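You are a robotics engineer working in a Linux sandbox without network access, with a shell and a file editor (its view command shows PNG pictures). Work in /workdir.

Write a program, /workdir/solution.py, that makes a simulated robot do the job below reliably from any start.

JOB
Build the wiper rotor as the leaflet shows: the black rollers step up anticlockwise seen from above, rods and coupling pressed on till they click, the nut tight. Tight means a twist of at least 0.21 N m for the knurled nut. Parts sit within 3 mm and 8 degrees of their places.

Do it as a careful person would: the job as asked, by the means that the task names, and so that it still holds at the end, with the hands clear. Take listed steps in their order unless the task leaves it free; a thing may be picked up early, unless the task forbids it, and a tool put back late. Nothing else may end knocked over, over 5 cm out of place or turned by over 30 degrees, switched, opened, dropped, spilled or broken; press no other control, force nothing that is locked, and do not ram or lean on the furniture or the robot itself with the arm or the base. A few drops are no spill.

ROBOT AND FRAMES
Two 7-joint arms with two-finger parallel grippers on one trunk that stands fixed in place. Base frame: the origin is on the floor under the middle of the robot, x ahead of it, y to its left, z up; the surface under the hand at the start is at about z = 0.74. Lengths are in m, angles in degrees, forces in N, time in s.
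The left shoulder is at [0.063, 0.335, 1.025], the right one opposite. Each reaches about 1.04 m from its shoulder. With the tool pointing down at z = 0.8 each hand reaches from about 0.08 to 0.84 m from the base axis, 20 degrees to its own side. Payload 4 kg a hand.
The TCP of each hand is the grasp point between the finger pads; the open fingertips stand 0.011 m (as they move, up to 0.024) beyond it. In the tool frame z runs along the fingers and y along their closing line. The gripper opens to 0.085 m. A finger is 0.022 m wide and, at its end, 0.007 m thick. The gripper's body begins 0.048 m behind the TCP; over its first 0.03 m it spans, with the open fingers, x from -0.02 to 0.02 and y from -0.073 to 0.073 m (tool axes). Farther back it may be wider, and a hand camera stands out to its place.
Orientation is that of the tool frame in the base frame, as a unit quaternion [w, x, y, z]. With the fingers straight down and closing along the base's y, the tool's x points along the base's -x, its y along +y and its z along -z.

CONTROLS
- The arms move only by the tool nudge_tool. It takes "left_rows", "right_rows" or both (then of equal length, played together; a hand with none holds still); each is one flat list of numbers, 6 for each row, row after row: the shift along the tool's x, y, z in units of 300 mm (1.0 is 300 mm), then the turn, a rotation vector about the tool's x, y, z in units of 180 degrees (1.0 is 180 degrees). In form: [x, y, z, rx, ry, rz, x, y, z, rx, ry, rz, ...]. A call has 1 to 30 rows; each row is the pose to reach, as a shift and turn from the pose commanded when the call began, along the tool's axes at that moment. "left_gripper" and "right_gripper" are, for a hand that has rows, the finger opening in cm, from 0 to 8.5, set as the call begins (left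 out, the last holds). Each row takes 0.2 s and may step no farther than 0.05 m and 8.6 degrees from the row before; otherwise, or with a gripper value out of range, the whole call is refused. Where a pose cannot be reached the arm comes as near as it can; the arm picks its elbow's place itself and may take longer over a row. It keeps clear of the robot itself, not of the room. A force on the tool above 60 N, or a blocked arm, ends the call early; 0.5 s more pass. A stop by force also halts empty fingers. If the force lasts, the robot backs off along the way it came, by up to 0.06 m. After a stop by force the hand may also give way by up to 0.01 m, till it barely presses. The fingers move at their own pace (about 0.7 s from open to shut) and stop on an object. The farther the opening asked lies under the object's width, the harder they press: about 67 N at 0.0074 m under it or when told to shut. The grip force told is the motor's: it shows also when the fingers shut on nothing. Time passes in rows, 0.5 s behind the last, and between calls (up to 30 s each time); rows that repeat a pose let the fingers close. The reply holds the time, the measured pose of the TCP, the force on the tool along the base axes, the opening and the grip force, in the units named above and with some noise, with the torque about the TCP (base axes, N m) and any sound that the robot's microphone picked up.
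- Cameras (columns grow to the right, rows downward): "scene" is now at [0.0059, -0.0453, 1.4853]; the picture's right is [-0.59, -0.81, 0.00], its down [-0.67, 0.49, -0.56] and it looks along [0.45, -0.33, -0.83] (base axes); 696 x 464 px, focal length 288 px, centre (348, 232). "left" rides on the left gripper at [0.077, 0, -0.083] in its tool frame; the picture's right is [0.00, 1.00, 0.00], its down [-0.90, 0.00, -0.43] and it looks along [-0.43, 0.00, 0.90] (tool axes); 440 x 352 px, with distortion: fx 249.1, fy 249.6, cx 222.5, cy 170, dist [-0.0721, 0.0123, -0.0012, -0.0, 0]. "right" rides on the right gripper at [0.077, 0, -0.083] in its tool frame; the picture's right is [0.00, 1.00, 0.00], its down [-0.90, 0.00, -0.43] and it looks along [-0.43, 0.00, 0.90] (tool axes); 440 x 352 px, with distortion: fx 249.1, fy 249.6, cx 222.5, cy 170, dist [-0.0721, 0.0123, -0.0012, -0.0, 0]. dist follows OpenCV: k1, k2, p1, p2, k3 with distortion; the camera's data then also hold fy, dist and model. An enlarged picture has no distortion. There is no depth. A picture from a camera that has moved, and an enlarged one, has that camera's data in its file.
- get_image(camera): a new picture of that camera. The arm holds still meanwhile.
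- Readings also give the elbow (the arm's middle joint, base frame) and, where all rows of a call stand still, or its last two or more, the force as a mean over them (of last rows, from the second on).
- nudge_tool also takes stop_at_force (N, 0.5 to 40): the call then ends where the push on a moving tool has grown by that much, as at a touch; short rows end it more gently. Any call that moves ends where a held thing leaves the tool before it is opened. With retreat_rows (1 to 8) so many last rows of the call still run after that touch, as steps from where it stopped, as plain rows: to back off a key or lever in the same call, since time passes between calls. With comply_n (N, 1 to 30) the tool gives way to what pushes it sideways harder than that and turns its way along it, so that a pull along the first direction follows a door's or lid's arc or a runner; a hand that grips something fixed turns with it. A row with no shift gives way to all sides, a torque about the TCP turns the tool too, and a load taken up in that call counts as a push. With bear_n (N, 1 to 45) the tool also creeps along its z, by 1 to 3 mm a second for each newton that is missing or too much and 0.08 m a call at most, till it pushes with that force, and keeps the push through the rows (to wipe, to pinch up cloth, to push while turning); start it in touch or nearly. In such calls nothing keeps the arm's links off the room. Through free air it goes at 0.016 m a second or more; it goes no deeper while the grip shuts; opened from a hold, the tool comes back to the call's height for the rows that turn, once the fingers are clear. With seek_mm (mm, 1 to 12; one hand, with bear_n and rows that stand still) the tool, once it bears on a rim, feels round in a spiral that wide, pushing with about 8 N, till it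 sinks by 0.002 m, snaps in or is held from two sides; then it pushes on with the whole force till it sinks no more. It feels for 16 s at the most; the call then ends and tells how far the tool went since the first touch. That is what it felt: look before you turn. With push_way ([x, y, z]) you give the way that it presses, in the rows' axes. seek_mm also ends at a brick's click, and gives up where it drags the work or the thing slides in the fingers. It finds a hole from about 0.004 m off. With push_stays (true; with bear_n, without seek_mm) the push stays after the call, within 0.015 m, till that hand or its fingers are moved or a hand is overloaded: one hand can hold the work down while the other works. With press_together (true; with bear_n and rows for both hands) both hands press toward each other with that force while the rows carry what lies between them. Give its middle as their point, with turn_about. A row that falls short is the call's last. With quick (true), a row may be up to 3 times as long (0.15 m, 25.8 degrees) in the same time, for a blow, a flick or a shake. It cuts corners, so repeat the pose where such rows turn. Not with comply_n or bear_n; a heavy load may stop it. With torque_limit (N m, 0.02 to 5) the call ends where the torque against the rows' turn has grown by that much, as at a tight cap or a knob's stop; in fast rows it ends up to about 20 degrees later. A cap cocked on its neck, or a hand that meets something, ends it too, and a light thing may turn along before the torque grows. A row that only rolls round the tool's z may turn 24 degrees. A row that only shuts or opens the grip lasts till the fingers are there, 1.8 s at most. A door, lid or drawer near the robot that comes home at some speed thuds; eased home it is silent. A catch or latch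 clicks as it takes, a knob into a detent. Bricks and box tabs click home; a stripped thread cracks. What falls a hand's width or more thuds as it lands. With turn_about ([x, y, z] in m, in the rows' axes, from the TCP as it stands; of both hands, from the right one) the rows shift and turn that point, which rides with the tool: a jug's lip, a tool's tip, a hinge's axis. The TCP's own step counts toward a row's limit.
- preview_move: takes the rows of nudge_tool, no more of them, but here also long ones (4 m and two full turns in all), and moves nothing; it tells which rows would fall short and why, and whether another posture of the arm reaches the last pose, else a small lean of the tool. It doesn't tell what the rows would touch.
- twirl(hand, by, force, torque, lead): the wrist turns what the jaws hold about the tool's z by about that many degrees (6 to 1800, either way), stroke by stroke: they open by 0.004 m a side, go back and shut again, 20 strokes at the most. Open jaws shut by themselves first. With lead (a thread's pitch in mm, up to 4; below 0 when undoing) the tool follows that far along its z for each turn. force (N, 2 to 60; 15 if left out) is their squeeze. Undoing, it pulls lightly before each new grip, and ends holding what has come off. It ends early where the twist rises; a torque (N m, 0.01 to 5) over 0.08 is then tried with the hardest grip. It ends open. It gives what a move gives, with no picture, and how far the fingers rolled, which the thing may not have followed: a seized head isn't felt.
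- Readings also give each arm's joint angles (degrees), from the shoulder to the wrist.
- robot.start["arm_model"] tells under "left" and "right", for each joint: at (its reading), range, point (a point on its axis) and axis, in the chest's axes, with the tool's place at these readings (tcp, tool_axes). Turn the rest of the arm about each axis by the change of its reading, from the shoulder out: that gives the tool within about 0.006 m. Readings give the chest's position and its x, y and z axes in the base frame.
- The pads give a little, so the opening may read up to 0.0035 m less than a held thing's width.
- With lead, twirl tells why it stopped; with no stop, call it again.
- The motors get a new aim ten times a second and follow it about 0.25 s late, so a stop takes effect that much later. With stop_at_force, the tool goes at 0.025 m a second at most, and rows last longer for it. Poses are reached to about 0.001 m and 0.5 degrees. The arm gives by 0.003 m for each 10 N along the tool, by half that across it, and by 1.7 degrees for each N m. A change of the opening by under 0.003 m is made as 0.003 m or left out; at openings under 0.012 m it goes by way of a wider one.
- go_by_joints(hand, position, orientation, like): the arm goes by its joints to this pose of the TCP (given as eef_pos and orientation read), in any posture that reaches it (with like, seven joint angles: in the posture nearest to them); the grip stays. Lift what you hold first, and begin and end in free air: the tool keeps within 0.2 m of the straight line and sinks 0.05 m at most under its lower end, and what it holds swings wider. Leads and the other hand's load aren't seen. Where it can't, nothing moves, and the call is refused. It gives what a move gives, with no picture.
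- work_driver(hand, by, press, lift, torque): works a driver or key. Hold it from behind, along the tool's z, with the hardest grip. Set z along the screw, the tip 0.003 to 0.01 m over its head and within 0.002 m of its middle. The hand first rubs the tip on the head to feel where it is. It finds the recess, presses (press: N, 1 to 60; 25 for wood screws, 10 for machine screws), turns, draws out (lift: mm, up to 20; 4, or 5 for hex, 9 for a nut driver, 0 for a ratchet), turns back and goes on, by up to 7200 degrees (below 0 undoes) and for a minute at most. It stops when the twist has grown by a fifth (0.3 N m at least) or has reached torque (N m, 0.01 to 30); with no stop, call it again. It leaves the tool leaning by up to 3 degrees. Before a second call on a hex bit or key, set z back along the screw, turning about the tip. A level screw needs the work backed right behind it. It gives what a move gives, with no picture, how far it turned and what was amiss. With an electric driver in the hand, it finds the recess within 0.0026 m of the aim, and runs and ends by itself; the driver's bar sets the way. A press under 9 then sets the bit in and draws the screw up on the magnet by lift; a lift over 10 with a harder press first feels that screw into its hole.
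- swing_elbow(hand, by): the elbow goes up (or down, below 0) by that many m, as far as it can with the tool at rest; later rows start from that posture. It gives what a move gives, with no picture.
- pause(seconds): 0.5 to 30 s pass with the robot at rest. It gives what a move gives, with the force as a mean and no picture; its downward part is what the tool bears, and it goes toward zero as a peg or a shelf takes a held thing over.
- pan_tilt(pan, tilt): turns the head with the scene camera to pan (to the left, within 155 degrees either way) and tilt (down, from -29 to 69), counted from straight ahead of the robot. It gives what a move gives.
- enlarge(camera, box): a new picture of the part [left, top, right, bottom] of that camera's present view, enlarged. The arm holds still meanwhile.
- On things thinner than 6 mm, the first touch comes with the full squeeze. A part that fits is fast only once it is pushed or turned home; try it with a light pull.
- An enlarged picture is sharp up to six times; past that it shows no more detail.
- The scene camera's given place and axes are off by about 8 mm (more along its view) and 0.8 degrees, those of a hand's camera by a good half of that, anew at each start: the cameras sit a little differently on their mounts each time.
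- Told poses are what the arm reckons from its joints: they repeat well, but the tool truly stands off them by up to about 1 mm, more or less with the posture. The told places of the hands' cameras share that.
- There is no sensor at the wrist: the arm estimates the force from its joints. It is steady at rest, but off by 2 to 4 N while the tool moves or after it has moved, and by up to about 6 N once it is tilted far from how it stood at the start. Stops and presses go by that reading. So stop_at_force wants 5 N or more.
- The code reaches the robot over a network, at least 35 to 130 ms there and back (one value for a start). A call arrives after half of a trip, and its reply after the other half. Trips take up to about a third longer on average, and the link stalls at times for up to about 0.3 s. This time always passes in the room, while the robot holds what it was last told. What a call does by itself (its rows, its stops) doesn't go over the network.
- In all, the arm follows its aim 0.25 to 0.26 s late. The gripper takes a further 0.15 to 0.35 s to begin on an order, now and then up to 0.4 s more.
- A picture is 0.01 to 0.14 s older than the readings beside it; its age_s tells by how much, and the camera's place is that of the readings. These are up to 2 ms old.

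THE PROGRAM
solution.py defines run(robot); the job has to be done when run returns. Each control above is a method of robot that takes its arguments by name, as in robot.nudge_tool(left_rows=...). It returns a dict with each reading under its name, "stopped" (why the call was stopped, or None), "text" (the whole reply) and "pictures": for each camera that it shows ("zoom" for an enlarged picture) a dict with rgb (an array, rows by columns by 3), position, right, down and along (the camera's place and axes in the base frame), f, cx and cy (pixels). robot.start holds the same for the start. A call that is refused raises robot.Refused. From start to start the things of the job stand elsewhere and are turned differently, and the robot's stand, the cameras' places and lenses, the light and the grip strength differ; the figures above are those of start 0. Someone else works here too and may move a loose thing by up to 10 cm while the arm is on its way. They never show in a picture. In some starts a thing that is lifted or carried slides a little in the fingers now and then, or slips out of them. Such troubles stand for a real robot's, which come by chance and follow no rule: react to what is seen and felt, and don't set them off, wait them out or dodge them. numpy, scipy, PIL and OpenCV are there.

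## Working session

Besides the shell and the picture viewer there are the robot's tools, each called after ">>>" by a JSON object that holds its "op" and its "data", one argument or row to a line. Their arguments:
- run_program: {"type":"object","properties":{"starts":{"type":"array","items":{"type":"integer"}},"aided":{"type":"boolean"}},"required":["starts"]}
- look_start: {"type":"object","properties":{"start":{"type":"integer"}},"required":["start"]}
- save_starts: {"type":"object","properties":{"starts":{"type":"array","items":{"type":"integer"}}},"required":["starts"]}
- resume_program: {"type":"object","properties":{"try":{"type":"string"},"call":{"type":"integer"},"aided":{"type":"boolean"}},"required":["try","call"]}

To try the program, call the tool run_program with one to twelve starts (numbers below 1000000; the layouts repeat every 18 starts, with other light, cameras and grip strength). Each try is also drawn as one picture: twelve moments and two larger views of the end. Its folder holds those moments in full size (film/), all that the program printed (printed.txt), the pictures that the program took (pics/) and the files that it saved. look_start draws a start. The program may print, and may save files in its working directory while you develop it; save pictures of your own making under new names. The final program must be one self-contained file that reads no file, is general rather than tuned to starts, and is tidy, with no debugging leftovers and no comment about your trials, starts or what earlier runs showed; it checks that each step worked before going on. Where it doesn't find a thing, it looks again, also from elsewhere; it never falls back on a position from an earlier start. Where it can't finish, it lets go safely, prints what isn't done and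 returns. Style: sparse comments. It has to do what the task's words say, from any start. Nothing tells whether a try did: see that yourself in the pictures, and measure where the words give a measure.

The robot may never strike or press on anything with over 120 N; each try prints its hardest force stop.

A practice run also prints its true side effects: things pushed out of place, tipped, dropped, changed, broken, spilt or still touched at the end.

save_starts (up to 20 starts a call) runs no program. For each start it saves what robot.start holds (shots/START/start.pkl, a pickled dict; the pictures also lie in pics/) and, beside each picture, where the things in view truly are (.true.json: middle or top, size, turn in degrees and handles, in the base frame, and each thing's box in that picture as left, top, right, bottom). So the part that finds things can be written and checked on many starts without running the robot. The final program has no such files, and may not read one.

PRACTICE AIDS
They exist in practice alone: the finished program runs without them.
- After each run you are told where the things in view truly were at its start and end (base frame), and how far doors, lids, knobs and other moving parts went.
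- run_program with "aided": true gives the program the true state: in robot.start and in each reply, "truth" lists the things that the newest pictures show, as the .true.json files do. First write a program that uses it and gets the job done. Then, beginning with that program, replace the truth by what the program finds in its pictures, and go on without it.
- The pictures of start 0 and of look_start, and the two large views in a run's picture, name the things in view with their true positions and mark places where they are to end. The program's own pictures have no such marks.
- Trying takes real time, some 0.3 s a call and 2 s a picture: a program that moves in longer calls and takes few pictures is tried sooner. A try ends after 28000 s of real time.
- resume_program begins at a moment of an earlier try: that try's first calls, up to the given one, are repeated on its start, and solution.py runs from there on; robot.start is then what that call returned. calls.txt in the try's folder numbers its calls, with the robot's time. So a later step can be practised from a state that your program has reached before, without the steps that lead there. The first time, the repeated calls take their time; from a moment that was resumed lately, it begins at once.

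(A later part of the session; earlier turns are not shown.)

```bash
cd /workdir && for s in 14 4 15; do echo "--- $s"; sed -n '/== coupling/,$p' runs/014_start$s/log.txt | grep -B1 "gap\|lined" | grep -v "^--\|line_up" | sed 's/ w [0-9.]* g / g/;s/play<go<insert//;s/(right hand):.*//' | cut -c1-110 | head -14; done; grep -n "" runs/014_start8/calls.txt | awk '$2>697 && $2<707' ; grep -n "" runs/014_start14/calls.txt | awk '$2>455 && $2<475'; sed -n '/== knurled/,/play<screw/p' runs/014_start14/log.txt | cut -c1-120 | tail -8;  sed -n '/== coupling/,/lined/p' runs/014_start14/log.txt | cut -c1-120 | tail -6; ls runs/014_start14/o*.jpg | wc -l; grep -n "fit" runs/014_start14/log.txt | sed -n '/./p' | tail -52 | head -12 | cut -c1-60
```

```text
--- 14
  lined [160.   0.] foot [-0.3 -0.  21.5] grip [-0.8  0.1 31. ]
 t=608.7 [403.4 -53.6 957.5] F [-1.8 -2.8  0.5] g62 2 
  gap 13.1
 t=609.7 [403.5 -53.7 957.2] F [-1.9 -0.9  1.4] g61 2 
  gap 12.8
  gap 12.8
  lined [180.   0.] foot [ 0.8 -0.7 22.2] grip [-1.4  0.2 31.5]
 t=619.8 [402.7 -51.7 957.4] F [-1.1 -1.7  2.4] g62 2 
  gap 13.1
 t=620.9 [402.6 -51.3 956.6] F [-1.1 -1.3  0.5] g62 2 
  gap 12.3
  gap 12.3
  lined [160.   0.] foot [ 0.4 -0.1 21.8] grip [-1.8  0.2 31.8]
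 t=630.0 [405.  -52.  961.5] F [ 0.  -0.5  1.5] g62 2 
--- 4
  lined [90.  0.] foot [ 0.4  0.4 22.5] grip [ 0.2  0.4 29.1]
 t=803.7 [ 624.8 -276.9  956.2] F [-0.9 -0.9 -1.8] g39 3 
  gap 11.9
  lined [90.  0.] foot [-0.3  0.1 22.5] grip [-0.3  0.4 29.1]
 t=819.9 [ 624.3 -277.5  955.6] F [ 0.  -0.8 -1.4] g39 3 
  gap 11.7
  lined [90.  0.] foot [-0.3 -0.4 22. ] grip [-0.5  0.4 29. ]
 t=836.5 [ 624.1 -277.4  957.4] F [-2.2 -1.9 -1. ] g39 2 
  gap 13.5
 t=837.6 [ 624.4 -277.3  955.4] F [-0.5 -0.3 -0.5] g39 3 
  gap 11.6
  lined [90.  0.] foot [ 0.5  0.1 21.7] grip [-0.8  0.5 28.5]
 t=855.1 [ 623.4 -277.7  955.3] F [-0.3 -0.5 -0.8] g39 3 
  gap 12.1
--- 15
  lined [110.   0.] foot [ 0.2 -0.1 21.8] grip [-1.9 -0.2 31.9]
 t=802.2 [ 333.5 -351.   956.3] F [ 1.8 -0.5 -6.1] g50 3 
  gap 10.9
  lined [60.  0.] foot [-1.5 -0.1 22.2] grip [-1.9 -0.  30.8]
 t=818.1 [ 333.6 -345.7  959.2] F [ 0.3 -0.1 -0.8] g50 2 
  gap 15.7
 t=819.2 [ 333.5 -345.7  955.5] F [ 1.5 -0.5 -9.1] g50 2 
  gap 12.0
  lined [50.  0.] foot [-0.3  0.2 22.6] grip [-1.9 -0.  30.7]
 t=833.8 [ 333.4 -344.2  958.1] F [-0.6 -0.3 -2.6] g50 2 
  gap 13.7
 t=834.8 [ 333.4 -344.1  958.1] F [-0.1  0.2 -1.3] g50 2 
  gap 13.7
  gap 13.7
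401:401 697.3 s nudge_tool
402:402 698.7 s nudge_tool
403:403 699.9 s nudge_tool
404:404 703.2 s nudge_tool
405:405 703.3 s enlarge
406:406 703.7 s enlarge
407:407 704.9 s nudge_tool
408:408 706.4 s nudge_tool
287:287 456.3 s nudge_tool
288:288 458.1 s nudge_tool
289:289 463.4 s nudge_tool
290:290 464.9 s nudge_tool
291:291 469.5 s nudge_tool
292:292 471.3 s nudge_tool
  lined [140.   0.] foot [-0.2 -0.5 38.6] grip [-0.6  0.2 28.2]
play<go<insert t=443.0 [400.2 -57.6 935.6] F [ 0.7 -1.   0.9] w 31.2 g 62 3 (right hand): the force on the tool changed 
  gap 9.8
play<grip<insert t=444.4 [400.2 -57.6 935.7] F [ 0.5 -0.6  0.5] w 42.0 g 0 
play<grip<regrip t=445.9 [400.2 -57.6 935.7] F [ 0.6 -0.6  0.7] w 42.0 g 0 
play<regrip<tighten t=449.2 [398.7 -57.2 935.3] F [-0.7 -1.  -0.8] w 42.0 g 0 
play<grip<regrip t=450.8 [398.6 -57.4 935.4] F [-0.5 -2.9 -0.1] w 32.0 g 62 
play<screw<tighten t=456.3 [399.3 -58.9 933.9] F [ 0.4 -4.7  3.6] w 32.0 g 62 
play<go<lift t=602.1 [ 266.1 -155.1  794.6] F [ 1.4 -1.2 -0.3] w 33.6 g 62 
play<travel<line_up t=605.7 [403.2 -53.2 984.2] F [ 0.  -0.1  0.6] w 33.6 g 62 
  [85] fit see_rotor [398.7 -56.7 740.3] d [ 0.2 -0.1 -0.3] [-0.  -0.  -0.7] sup 0.74
  [86] fit see_held [396.5 -57.8 954.1] d [ 1.8  0.1 -0.6] [-0.2  0.6  0. ] sup 0.97 0.98
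play<line_up<_l t=607.3 [404.7 -52.8 966. ] F [ 1.  -1.1  1.5] w 33.6 g 62 
  lined [160.   0.] foot [-0.3 -0.  21.5] grip [-0.8  0.1 31. ]
123
304:  [71] fit check [417.2 -97.8 840.5] d [ 0.   0.5 -1.5] 
308:  [72] fit pick [ 273.5 -310.6  740.6] d [-0.6 -0.4  0.6
314:  [73] fit see_rotor [399.3 -58.  739.7] d [-0.1 -0.1 -1
315:  [74] fit see_held [401.6 -56.9 953.3] d [-0.2  0.  -0.
322:  [75] fit check [399.1 -57.9 863.4] d [-0.1  0.2  0.7] 
326:  [76] fit pick [ 477.3 -356.1  740.5] d [-0.6 -0.3  0.5
332:  [77] fit see_rotor [399.2 -58.1 739.9] d [-0.2 -0.   0
333:  [78] fit see_held [399.8 -59.2 954.7] d [0.1 0.1 0.3] 
340:  [79] fit check [399.  -58.  883.2] d [0.  0.2 0.3] [ 0
344:  [80] fit pick [ 456.5 -168.9  740.2] d [-0.2 -0.3  0.2
350:  [81] fit see_rotor [399.2 -57.6 740.6] d [-0.2 -0.2  0
351:  [82] fit see_held [399.7 -57.9 953. ] d [ 0.3  0.2 -0.
```

```bash
cd /workdir && wc -l src/*.py dev/*.py dev/*.sh
```

```text
   226 src/a_geom.py
   210 src/b_vision.py
    87 src/c_find.py
   169 src/d_hand.py
    88 src/e_plan.py
   539 src/f_job.py
    30 dev/base.py
    35 dev/debug.py
    34 dev/e1.py
    45 dev/e2.py
    15 dev/e3.py
    11 dev/e4.py
    27 dev/e5.py
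    33 dev/e6.py
    31 dev/full.py
    20 dev/ik.py
    26 dev/kin.py
    17 dev/load.py
    30 dev/mc.py
   139 dev/mock.py
    11 dev/mont.py
    20 dev/t1.py
    29 dev/t2.py
    23 dev/t3.py
    30 dev/t4.py
    25 dev/t5.py
    33 dev/t6.py
    19 dev/t7.py
    67 dev/v0.py
     2 dev/build.sh
     4 dev/mm.sh
  2075 total
```

```bash
cd /workdir && cat src/a_geom.py src/d_hand.py
```

```text
"""Builds the wiper rotor with the right arm, guided by its hand camera.

Lengths are in mm and angles in degrees; the robot's own units appear only in Hand.
"""
import cv2
import numpy as np
from scipy.optimize import least_squares
from scipy.spatial.transform import Rotation

UP = np.array([0.0, 0.0, 1.0])
BENCH = 740.0


class Trouble(Exception):
    """A step did not work; it may be tried again."""


class GiveUp(Exception):
    """The job cannot be carried on."""


def vec(*values):
    return np.array(values, float)


def norm(v):
    return float(np.linalg.norm(v))


def wrap(angle, period=360.0):
    return (angle + period / 2) % period - period / 2


def bearing(v):
    return float(np.degrees(np.arctan2(v[1], v[0])))


def heading(angle):
    return vec(np.cos(np.radians(angle)), np.sin(np.radians(angle)), 0)


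def turn(v):
    return Rotation.from_rotvec(v, degrees=True).as_matrix()


def turn_of(R):
    return Rotation.from_matrix(R).as_rotvec(degrees=True)


def tool_axes(yaw, tilt=0.0):
    """Fingers down and leaning towards yaw by tilt; the camera is on the side opposite to yaw."""
    return turn(UP * yaw) @ turn([0, -tilt, 0]) @ np.diag([-1.0, 1.0, -1.0])


class Pose:
    def __init__(self, p=(0, 0, 0), R=np.eye(3)):
        self.p, self.R = np.array(p, float), R

    def __call__(self, points):
        return np.asarray(points) @ self.R.T + self.p

    def __mul__(self, other):
        return Pose(self(other.p), self.R @ other.R)

    def inverse(self):
        return Pose(-self.p @ self.R, self.R.T)

    def local(self, points):
        return (np.asarray(points) - self.p) @ self.R

    def shifted(self, d):
        return Pose(self.p + d, self.R)

    def varied(self, x):
        return Pose(self.p + self.R @ x[:3], self.R @ turn(x[3:]))

    @property
    def yaw(self):
        return bearing(self.R[:, 0])

    @property
    def lean(self):
        return float(np.degrees(np.arccos(np.clip(self.R[2, 2], -1, 1))))


def upright(p, yaw=0.0):
    return Pose(p, turn(UP * yaw))


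def circle(x, y, z, r, n):
    a = np.linspace(0, 2 * np.pi, n, endpoint=False)
    out = np.stack([np.cos(a), np.sin(a), 0 * a], 1)
    return vec(x, y, z) + r * out, np.cross(UP, out)


def segment(a, b, step):
    a, b = vec(*a), vec(*b)
    t = np.linspace(0, 1, max(2, int(norm(b - a) / step) + 1))[:, None]
    return a + t * (b - a), (b - a) / norm(b - a) + 0 * t


class Shape:
    """Circular rims (x, y, z, r), upright cylinders (x, y, z0, z1, r) and straight edges.

    Walls show their sides as edges; cores only hide what is behind them.
    """

    def __init__(self, rims=(), walls=(), cores=(), lines=()):
        self.rims, self.walls, self.cores, self.lines = list(rims), list(walls), list(cores), list(lines)

    def __add__(self, other):
        return Shape(self.rims + other.rims, self.walls + other.walls,
                     self.cores + other.cores, self.lines + other.lines)

    def at(self, x, y, z):
        def move(cylinders):
            return [(a + x, b + y, z0 + z, z1 + z, r) for a, b, z0, z1, r in cylinders]
        return Shape([(a + x, b + y, c + z, r) for a, b, c, r in self.rims], move(self.walls), move(self.cores),
                     [(vec(*a) + (x, y, z), vec(*b) + (x, y, z)) for a, b in self.lines])

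    def solid(self):
        return Shape(cores=self.walls + self.cores)

    def hides(self, points, eye):
        hidden = np.zeros(len(points), bool)
        d = eye - points
        d[np.abs(d[:, 2]) < 1e-6, 2] = 1e-6
        for x, y, z0, z1, r in self.walls + self.cores:
            ends = np.clip((vec(z0 + 0.3, z1 - 0.3) - points[:, 2:]) / d[:, 2:], 0, 1)
            t0, t1 = ends.min(1), ends.max(1)
            o = points[:, :2] - (x, y)
            t = np.clip(-(o * d[:, :2]).sum(1) / ((d[:, :2] ** 2).sum(1) + 1e-9), t0, t1)
            hidden |= (np.linalg.norm(o + t[:, None] * d[:, :2], axis=1) < r - 0.3) & (t1 > t0)
        return hidden

    def outline(self, eye):
        """The edge points seen from eye, and the edges' directions."""
        curves = [circle(*rim, int(np.clip(4 * rim[3], 24, 120))) for rim in self.rims]
        curves += [segment(a, b, 2.5) for a, b in self.lines]
        for x, y, z0, z1, r in self.walls:
            d = eye[:2] - (x, y)
            half = np.degrees(np.arccos(min(1.0, r / max(norm(d), 1e-6))))
            for side in (-1, 1):
                foot = vec(x, y, 0) + r * heading(bearing(d) + side * half)
                curves.append(segment(foot + UP * (z0 + 1), foot + UP * (z1 - 1), 2.5))
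        points, along = np.vstack([c[0] for c in curves]), np.vstack([c[1] for c in curves])
        seen = ~self.hides(points, eye)
        return points[seen], along[seen]

    def tops(self):
        """Points round the top of each cylinder, for keeping clear of it."""
        return np.vstack([circle(x, y, z1, r, int(np.clip(r, 8, 40)))[0] for x, y, _, z1, r in self.walls + self.cores])


def sleeve(height, radius, bore):
    return Shape([(0, 0, height, radius - 0.5), (0, 0, height, bore), (0, 0, 0.3, radius)],
                 [(0, 0, 0, height, radius)])


def marks(shape):
    """The part of the shape's outline that tells how it is turned."""
    return Shape([rim for rim in shape.rims if rim[0] or rim[1]], shape.walls, shape.cores)


PITCH_RADIUS = 44.0
SOCKETS = [PITCH_RADIUS * heading(120 * k) for k in range(3)]
SOCKET_TOP = 20.0
SHOULDER = 123.0
SHAFT_TOP = 192.0
ROD_FOOT = 4.5
THREAD_PITCH = 1.75
THREAD_RUN = 10.5
RACK_TOP = 30.0
RACK_SLOTS = [vec(0, y, 0) for y in (60, 0, -60)]


def spider_shape():
    shape = Shape([(0, 0, 20, 14.3), (0, 0, 20, 7.25)], cores=[(0, 0, 0, 20, 15)])
    for s in SOCKETS:
        side = np.cross(UP, s) * 5.5 / PITCH_RADIUS
        shape += Shape([(s[0], s[1], 8, 11), (s[0], s[1], 8, 5.6)], cores=[(s[0], s[1], 0, 8, 11)],
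                       lines=[(0.4 * s + k * side + 8 * UP, 0.75 * s + k * side + 8 * UP) for k in (-1, 1)])
    return shape


class Kind:
    def __init__(self, label, count, height, width, pinch, shape, face=0, colour=None, least=0.6, slide=0):
        self.label, self.count, self.height, self.width, self.shape = label, count, height, width, shape
        self.pinch = pinch      # height of the fingertips over its foot
        self.face = face        # radius of a circle on the top face, where its colour is read
        self.colour = colour    # ranges of lightness and yellowness against the mat
        self.least = least      # how well its edges have to match
        self.hull = np.vstack([shape.tops(), shape.tops() * (1, 1, 0)])
        self.slide = slide      # how far it may slide down its rod once let go


STEEL, YELLOW = ((-0.6, 3), (-0.4, 0.1)), ((-0.5, 3), (0.2, 3))
ROD = Kind('guide rod', 3, 135, 10, 103, Shape([(0, 0, 135, 2.5), (0, 0, 0.5, 5)], [(0, 0, 0, 129, 5)], [(0, 0, 129, 135, 3)]))
RING = Kind('thrust ring', 3, 9, 22, 2, Shape([(0, 0, 9, 10.5), (0, 0, 9, 6.5)], cores=[(0, 0, 0, 9, 11)]),
            8.5, ((0, 3), (0.03, 0.7)), slide=65)
BLACK = Kind('black roller', 3, 20, 26, 5, sleeve(20, 13, 7.5), 10, ((-4, 0.3), (-0.45, 0.1)), 0.42, slide=55)
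WHITE = Kind('white roller', 6, 36, 26, 14, sleeve(36, 13, 7.5), 10, ((0.5, 3), (-0.4, 0.05)), 0.7, slide=45)
SPIDER = Kind('top spider', 1, 20, 30, 10, spider_shape(), 11, STEEL, 0.5)
DISH = Kind('distributor dish', 1, 14, 54, 2.5, Shape([(0, 0, 12, 27), (0, 0, 12, 24.4), (0, 0, 14, 12), (0, 0, 14, 7.25)],
                                                      cores=[(0, 0, 0, 12, 27), (0, 0, 0, 14, 12)]), 9.6, STEEL, 0.5)
NUT = Kind('knurled nut', 1, 17, 32, 5, Shape([(0, 0, 17, 15.3), (0, 0, 17, 6.25)], cores=[(0, 0, 0, 17, 16)]), 11, YELLOW, 0.7)
COUPLING = Kind('coupling', 1, 22, 34, 5, Shape([(0, 0, 22, 16.4)], [(0, 0, 0, 22, 17)]), 4, YELLOW, 0.7)
LOOSE = [RING, BLACK, WHITE, SPIDER, DISH, NUT, COUPLING]

DISC = Shape([(0, 0, 12, 60)], cores=[(0, 0, 0, 12, 60)])
SHAFT = Shape(cores=[(0, 0, 12, 20, 15), (0, 0, 20, SHOULDER, 10.3), (0, 0, SHOULDER, 156, 7.3),
                     (0, 0, 156, 174, 6.3), (0, 0, 174, SHAFT_TOP, 5)])
BOSSES = Shape([(x, y, SOCKET_TOP, r) for x, y, _ in SOCKETS for r in (10.5, 6.7)],
               cores=[(x, y, 12, SOCKET_TOP, 11) for x, y, _ in SOCKETS])
RACK = Shape(cores=[(0, y, 0, RACK_TOP, 19) for y in range(-60, 61, 15)],
             lines=[((x, -75, RACK_TOP), (x, 75, RACK_TOP)) for x in (-19, 19)]
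             + [((-15, y, RACK_TOP), (15, y, RACK_TOP)) for y in (-79.5, 79.5)])


# The bench's fixed things, from the rack's middle.
WALL = -240.0
LEAFLET_FOOT, LEAFLET_END = 48.0, -60.0
FURNITURE = np.vstack([
    RACK.tops(),
    [(LEAFLET_FOOT + 0.52 * z, y, z) for y in range(-60, 390, 18) for z in range(0, 290, 18)],
    [(x, y, 100) for x in range(-170, 0, 20) for y in range(480, 600, 20)]])

# ---------------------------------------------------------------- moving

SHOULDERS = {'right': vec(60, -330, 1025), 'left': vec(60, 330, 1025)}
UPPER_ARM, FOREARM, WRIST_TO_TCP = 420.8, 314.3, 309.5
PALM = -48.0


def tip_reach(opening):
    """How far the fingertips stand beyond the TCP."""
    return float(np.interp(opening, [0, 26, 42, 54, 70, 85], [24, 23.2, 21.6, 19.7, 16, 11]))


def gripper_boxes(opening):
    half, tip = opening / 2, tip_reach(opening)
    boxes = [((-14, -42, -105), (14, 42, PALM)), ((-38, -38, -300), (38, 38, -104)),
             ((-57, -21, -129), (-30, 21, -87)), ((63, -17, -123), (103, 17, -86)),
             ((30, -8, -134), (70, 8, -107)), ((30, -46, -170), (86, 46, -137)), ((-65, -65, -380), (65, 65, -230))]
    finger = [((-11, half, tip - 38), (11, half + 7.5, tip)), ((-9, half + 7, tip - 42), (9, half + 13.5, tip - 6)),
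              ((-14.5, half, tip - 47), (14.5, half + 16, tip - 38)), ((-14.5, half, tip - 60), (14.5, half + 37, tip - 46)),
              ((-20, min(half, 14), -90), (20, half + 15, tip - 60)), ((-12, 40, -98), (12, max(70, half + 40), tip - 66))]
    for (x0, y0, z0), (x1, y1, z1) in finger:
        boxes += [((x0, y0, z0), (x1, y1, z1)), ((x0, -y1, z0), (x1, -y0, z1))]
    return np.array(boxes, float)


def posture(tool):
    """With the elbow up: shoulder-to-wrist distance, the wrist's bend and its roll (joint 7)."""
    d = tool.p - WRIST_TO_TCP * tool.R[:, 2] - SHOULDERS['right']
    span = norm(d)
    inner = np.arccos(np.clip((span ** 2 + FOREARM ** 2 - UPPER_ARM ** 2) / (2 * span * FOREARM), -1, 1))
    pitch = np.arcsin(d[2] / span) - inner
    forearm = np.cos(pitch) * heading(bearing(d)) + np.sin(pitch) * UP
    hinge = tool.R.T @ np.cross(forearm, tool.R[:, 2])
    bend = np.degrees(np.arccos(np.clip(forearm @ tool.R[:, 2], -1, 1)))
    swivel = np.degrees(np.arccos(np.clip(tool.R @ hinge @ heading(bearing(d) + 90) / (norm(hinge) + 1e-9), -1, 1)))
    return span, bend, float(np.degrees(np.arctan2(hinge[0], -hinge[1]))), swivel


def elbow(tool):
    """Where the elbow goes; the arm swings it aside as the wrist rolls."""
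    span, _, roll, _ = posture(tool)
    ahead = (tool.p - WRIST_TO_TCP * tool.R[:, 2] - SHOULDERS['right']) / span
    along = min(UPPER_ARM, (span ** 2 + UPPER_ARM ** 2 - FOREARM ** 2) / (2 * span))
    out = turn(0.42 * roll * ahead) @ np.cross(ahead, heading(bearing(ahead) + 90))
    return SHOULDERS['right'] + along * ahead + np.sqrt(UPPER_ARM ** 2 - along ** 2) * out


class Chain:
    """The arm's joints, from the robot's own model."""

    def __init__(self, start, side):
        model, chest = start['arm_model'][side], 1000 * vec(*start['chest position'])
        self.at, self.axes = vec(*model['at']), np.array(model['axis'])
        self.points = 1000 * np.array(model['point']) + chest
        self.tool = Pose(1000 * vec(*model['tcp']) + chest, Rotation.from_matrix(np.array(model['tool_axes']).T).as_matrix())

    def forward(self, angles):
        pose, points, axes = Pose(), [], []
        for point, axis, angle in zip(self.points, self.axes, angles - self.at):
            points.append(pose(point))
            axes.append(pose.R @ axis)
            R = turn(axis * angle)
            pose = pose * Pose(point - R @ point, R)
        return pose * self.tool, np.array(points), np.array(axes)

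    def solve(self, goal):
        """Joint angles for a pose, with the elbow up."""
        angles = vec(bearing(goal.p - self.points[0]), 25, 0, 85, 0, 70, posture(goal)[2])
        free = [0, 1, 3, 4, 5, 6]
        for _ in range(40):
            tool, points, axes = self.forward(angles)
            error = np.r_[goal.p - tool.p, 300 * np.radians(turn_of(goal.R @ tool.R.T))]
            J = np.vstack([np.cross(axes, tool.p - points).T, 300 * axes.T])[:, free]
            step = np.degrees(np.linalg.solve(J.T @ J + 100 * np.eye(6), J.T @ error))
            angles[free] += step * min(1, 15 / (np.abs(step).max() + 1e-9))
        return angles


def eased(poses, pace=1.0):
    """Rows along a path of closely spaced poses, starting and ending gently."""
    costs = [max(norm(b.p - a.p) / 45, norm(turn_of(a.R.T @ b.R)) / 7.8, 1e-6) for a, b in zip(poses, poses[1:])]
    marks = np.r_[0, np.cumsum(costs)] / pace
    count = int(np.ceil(max(1.35 * marks[-1], min(3, 8 * marks[-1]), 1)))
    speed = np.minimum(1, np.minimum(np.arange(count) + 0.8, count - np.arange(count) - 0.2) / (0.25 * count))
    rows = []
    for mark in np.cumsum(speed) / speed.sum() * marks[-1]:
        i = min(np.searchsorted(marks, mark), len(poses) - 1)
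        a, b, t = poses[i - 1], poses[i], (mark - marks[i - 1]) / (marks[i] - marks[i - 1])
        rows.append(Pose(a.p + t * (b.p - a.p), a.R @ turn(t * turn_of(a.R.T @ b.R))))
    return rows


class Hand:
    def __init__(self, robot, side):
        self.robot, self.side = robot, side
        self.bias = np.zeros(3)
        self.trim = np.zeros(6)
        self.heard = ''
        self.read(robot.start)

    def read(self, reply):
        w, x, y, z = reply[self.side + '_orientation']
        self.reply = reply
        self.tool = Pose(1000 * vec(*reply[self.side + '_eef_pos']) + self.bias, Rotation.from_quat([x, y, z, w]).as_matrix())
        self.opening = 1000 * reply[self.side + '_opening']
        self.force = vec(*reply[self.side + '_force'])
        self.torque = vec(*reply[self.side + '_ft_torque'])
        self.joints = vec(*reply[self.side + '_joint angles'])
        self.heard += ' '.join(line for line in reply['text'].splitlines() if line.startswith('heard'))
        return reply['stopped']

    def play(self, rows, grip=None, **options):
        """Goes through the poses, one a row; returns why it was stopped, or None."""
        if grip is not None:
            options[self.side + '_gripper'] = float(np.clip(grip, 0, 85)) / 10
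        origin = self.tool
        for first in range(0, len(rows), 30):
            numbers, last = [], np.zeros(3)
            for pose in rows[first:first + 30]:
                step = origin.inverse() * pose
                short = turn_of(step.R)
                last = min(short, short * (1 - 360 / max(norm(short), 1e-6)), key=lambda v: norm(v - last))
                numbers += [float(v) for v in np.r_[step.p / 300, last / 180]]
            stopped = self.read(self.robot.nudge_tool(**{self.side + '_rows': numbers}, **options))
            if stopped:
                return stopped
            origin = pose
        return None

    def go(self, goal, pace=1.0, rest=0, **options):
        return self.play(eased([self.tool, goal], pace) + [goal] * rest, **options)

    def grip(self, opening):
        return self.play([self.tool] * 2, grip=opening)

    def twist(self, readings):
        """The mean torque about the vertical."""
        total = 0.0
        for _ in range(readings):
            self.read(self.robot.pause(seconds=0.5))
            total += self.torque[2]
        return total / readings

    def jump(self, goal, like):
        x, y, z, w = Rotation.from_matrix(goal.R).as_quat()
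        return self.read(self.robot.go_by_joints(
            hand=self.side, position=[float(v) for v in (goal.p - self.bias) / 1000],
            orientation=[float(v) for v in (w, x, y, z)], like=[float(v) for v in like]))

    def snap(self, box):
        view = View(self.robot.enlarge(camera=self.side, box=[int(round(v)) for v in box])['pictures']['zoom'], self.trim)
        view.boxes = np.delete(gripper_boxes(self.opening), range(1, 7), 0)
        self.bias = self.bias + view.tool.p - self.tool.p
        self.tool = view.tool
        return view

    def look(self, points, margin=10.0):
        """An enlarged picture that holds the points, with margin round them."""
        d = (self.tool * MOUNT.varied(self.trim)).local(np.atleast_2d(points))
        depth = np.maximum(d[:, 2:], 30)
        uv = d[:, :2] / depth
        uv = LENS_CENTRE + LENS_F * uv / (1 + 0.06 * np.minimum((uv ** 2).sum(1, keepdims=True), 1))
        pad = margin * LENS_F / depth
        low, high = np.clip((uv - pad).min(0), 0, FRAME), np.clip((uv + pad).max(0), 0, FRAME)
        size = vec(*FRAME) * np.clip(((high - low) / FRAME).max(), 0.2, 1)
        low = np.clip((low + high - size) / 2, 0, FRAME - size)
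        return self.snap([*low, *(low + size)])
```

```bash
cd /workdir && cat src/e_plan.py
```

```text
# ---------------------------------------------------------------- planning

CORNERS = np.array([(i, j, k) for i in (0, 1) for j in (0, 1) for k in (0, 1)])


def extent(R, boxes):
    """How far the boxes reach from the TCP towards -x, -y and -z."""
    return -(boxes[:, CORNERS, [0, 1, 2]].reshape(-1, 3) @ R.T).min(0)


def lowest(tool, boxes, cloud, margin):
    """The least height of the TCP over this spot at which the boxes clear the cloud."""
    near = cloud[np.linalg.norm(cloud[:, :2] - tool.p[:2], axis=1) < 140 + 300 * norm(tool.R[:2, 2])]
    q, d = tool.local(near)[:, None], 1e-9 - tool.R[2]
    a, b = (boxes[:, 0] - margin - q) / d, (boxes[:, 1] + margin - q) / d
    enter, leave = np.minimum(a, b).max(-1), np.maximum(a, b).min(-1)
    return tool.p[2] + leave[enter < leave].max(initial=-1000)


def strain(tool):
    """A cost for awkward postures; infinite beyond the arm's reach."""
    span, bend, roll, swivel = posture(tool)
    if not (249 < span < 727 and 12 < bend < 114 and abs(roll) < 165 and swivel < 85):
        return np.inf
    return max(0, span - 695, 290 - span) / 12 + max(0, bend - 100, 25 - bend) / 10 + 0.4 * (roll / 120) ** 4


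def within_reach(tool):
    """The same TCP, with the tool leant as far as the arm needs."""
    for _ in range(60):
        span, bend = posture(tool)[:2]
        way = 1 if span > 727 or bend > 114 else -1 if span < 249 or bend < 12 else 0
        if not way:
            break
        tool = Pose(tool.p, turn(way * heading(bearing(tool.p - SHOULDERS['right']) - 90)) @ tool.R)
    return tool


def outward(p):
    """The yaw at which the wrist's roll is in the middle of its range."""
    return bearing(p - SHOULDERS['right']) + 180


def sweep(start, goal):
    """Poses from start to goal; the wrist rolls the way that keeps it within its range."""
    yaws = [bearing(pose.R[:, 1]) - 90 for pose in (start, goal)]
    leans = [tool_axes(yaw).T @ pose.R for yaw, pose in zip(yaws, (start, goal))]
    rolls = [wrap(yaw - outward(pose.p)) for yaw, pose in zip(yaws, (start, goal))]
    change = turn_of(leans[0].T @ leans[1])
    poses = []
    for t in np.linspace(0, 1, 2 + int(max(norm(goal.p - start.p) / 15, abs(rolls[1] - rolls[0]) / 5, norm(change) / 4))):
        p = start.p + t * (goal.p - start.p)
        poses.append(Pose(p, tool_axes(outward(p) + rolls[0] + t * (rolls[1] - rolls[0])) @ leans[0] @ turn(t * change)))
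    return poses


def taut(heights):
    """The lowest arch that lies on or above all the heights."""
    out = np.array(heights, float)
    for i in range(len(out)):
        for j in range(i + 2, len(out)):
            out[i:j + 1] = np.maximum(out[i:j + 1], np.linspace(heights[i], heights[j], j - i + 1))
    return out


def route(start, goal, boxes, cloud, wall, floor):
    """Straight up, over everything and straight down."""
    poses = sweep(start, goal)
    heights = np.linspace(max(floor, start.p[2]), max(floor, goal.p[2]), len(poses))
    for _ in range(4):
        poses = [within_reach(Pose((pose.p[0], pose.p[1], z), pose.R)) for pose, z in zip(poses, heights)]
        poses = [pose.shifted((0, max(0, wall + extent(pose.R, boxes)[1] - pose.p[1]), 0)) for pose in poses]
        needed = np.array([max(lowest(pose, boxes, cloud, 14), BENCH + 45 + extent(pose.R, boxes)[2]) for pose in poses])
        if (needed < heights + 1).all():
            break
        heights = taut(np.maximum(heights, needed))
    else:
        raise Trouble('there is no clear way for the hand')
    return [start] + poses + [goal]


def grasp_pose(kind, foot, yaw, tilt):
    """The tool as it grips a part that stands at foot."""
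    R, slope = tool_axes(yaw, tilt), abs(np.sin(np.radians(tilt)))
    aside = np.clip(tilt / 4, -5, 5) * (kind.height < 20)
    touch = foot + UP * (kind.pinch + (11 - abs(aside)) * slope)
    return Pose(touch - R @ (aside, 0, tip_reach(kind.width)), R)
```

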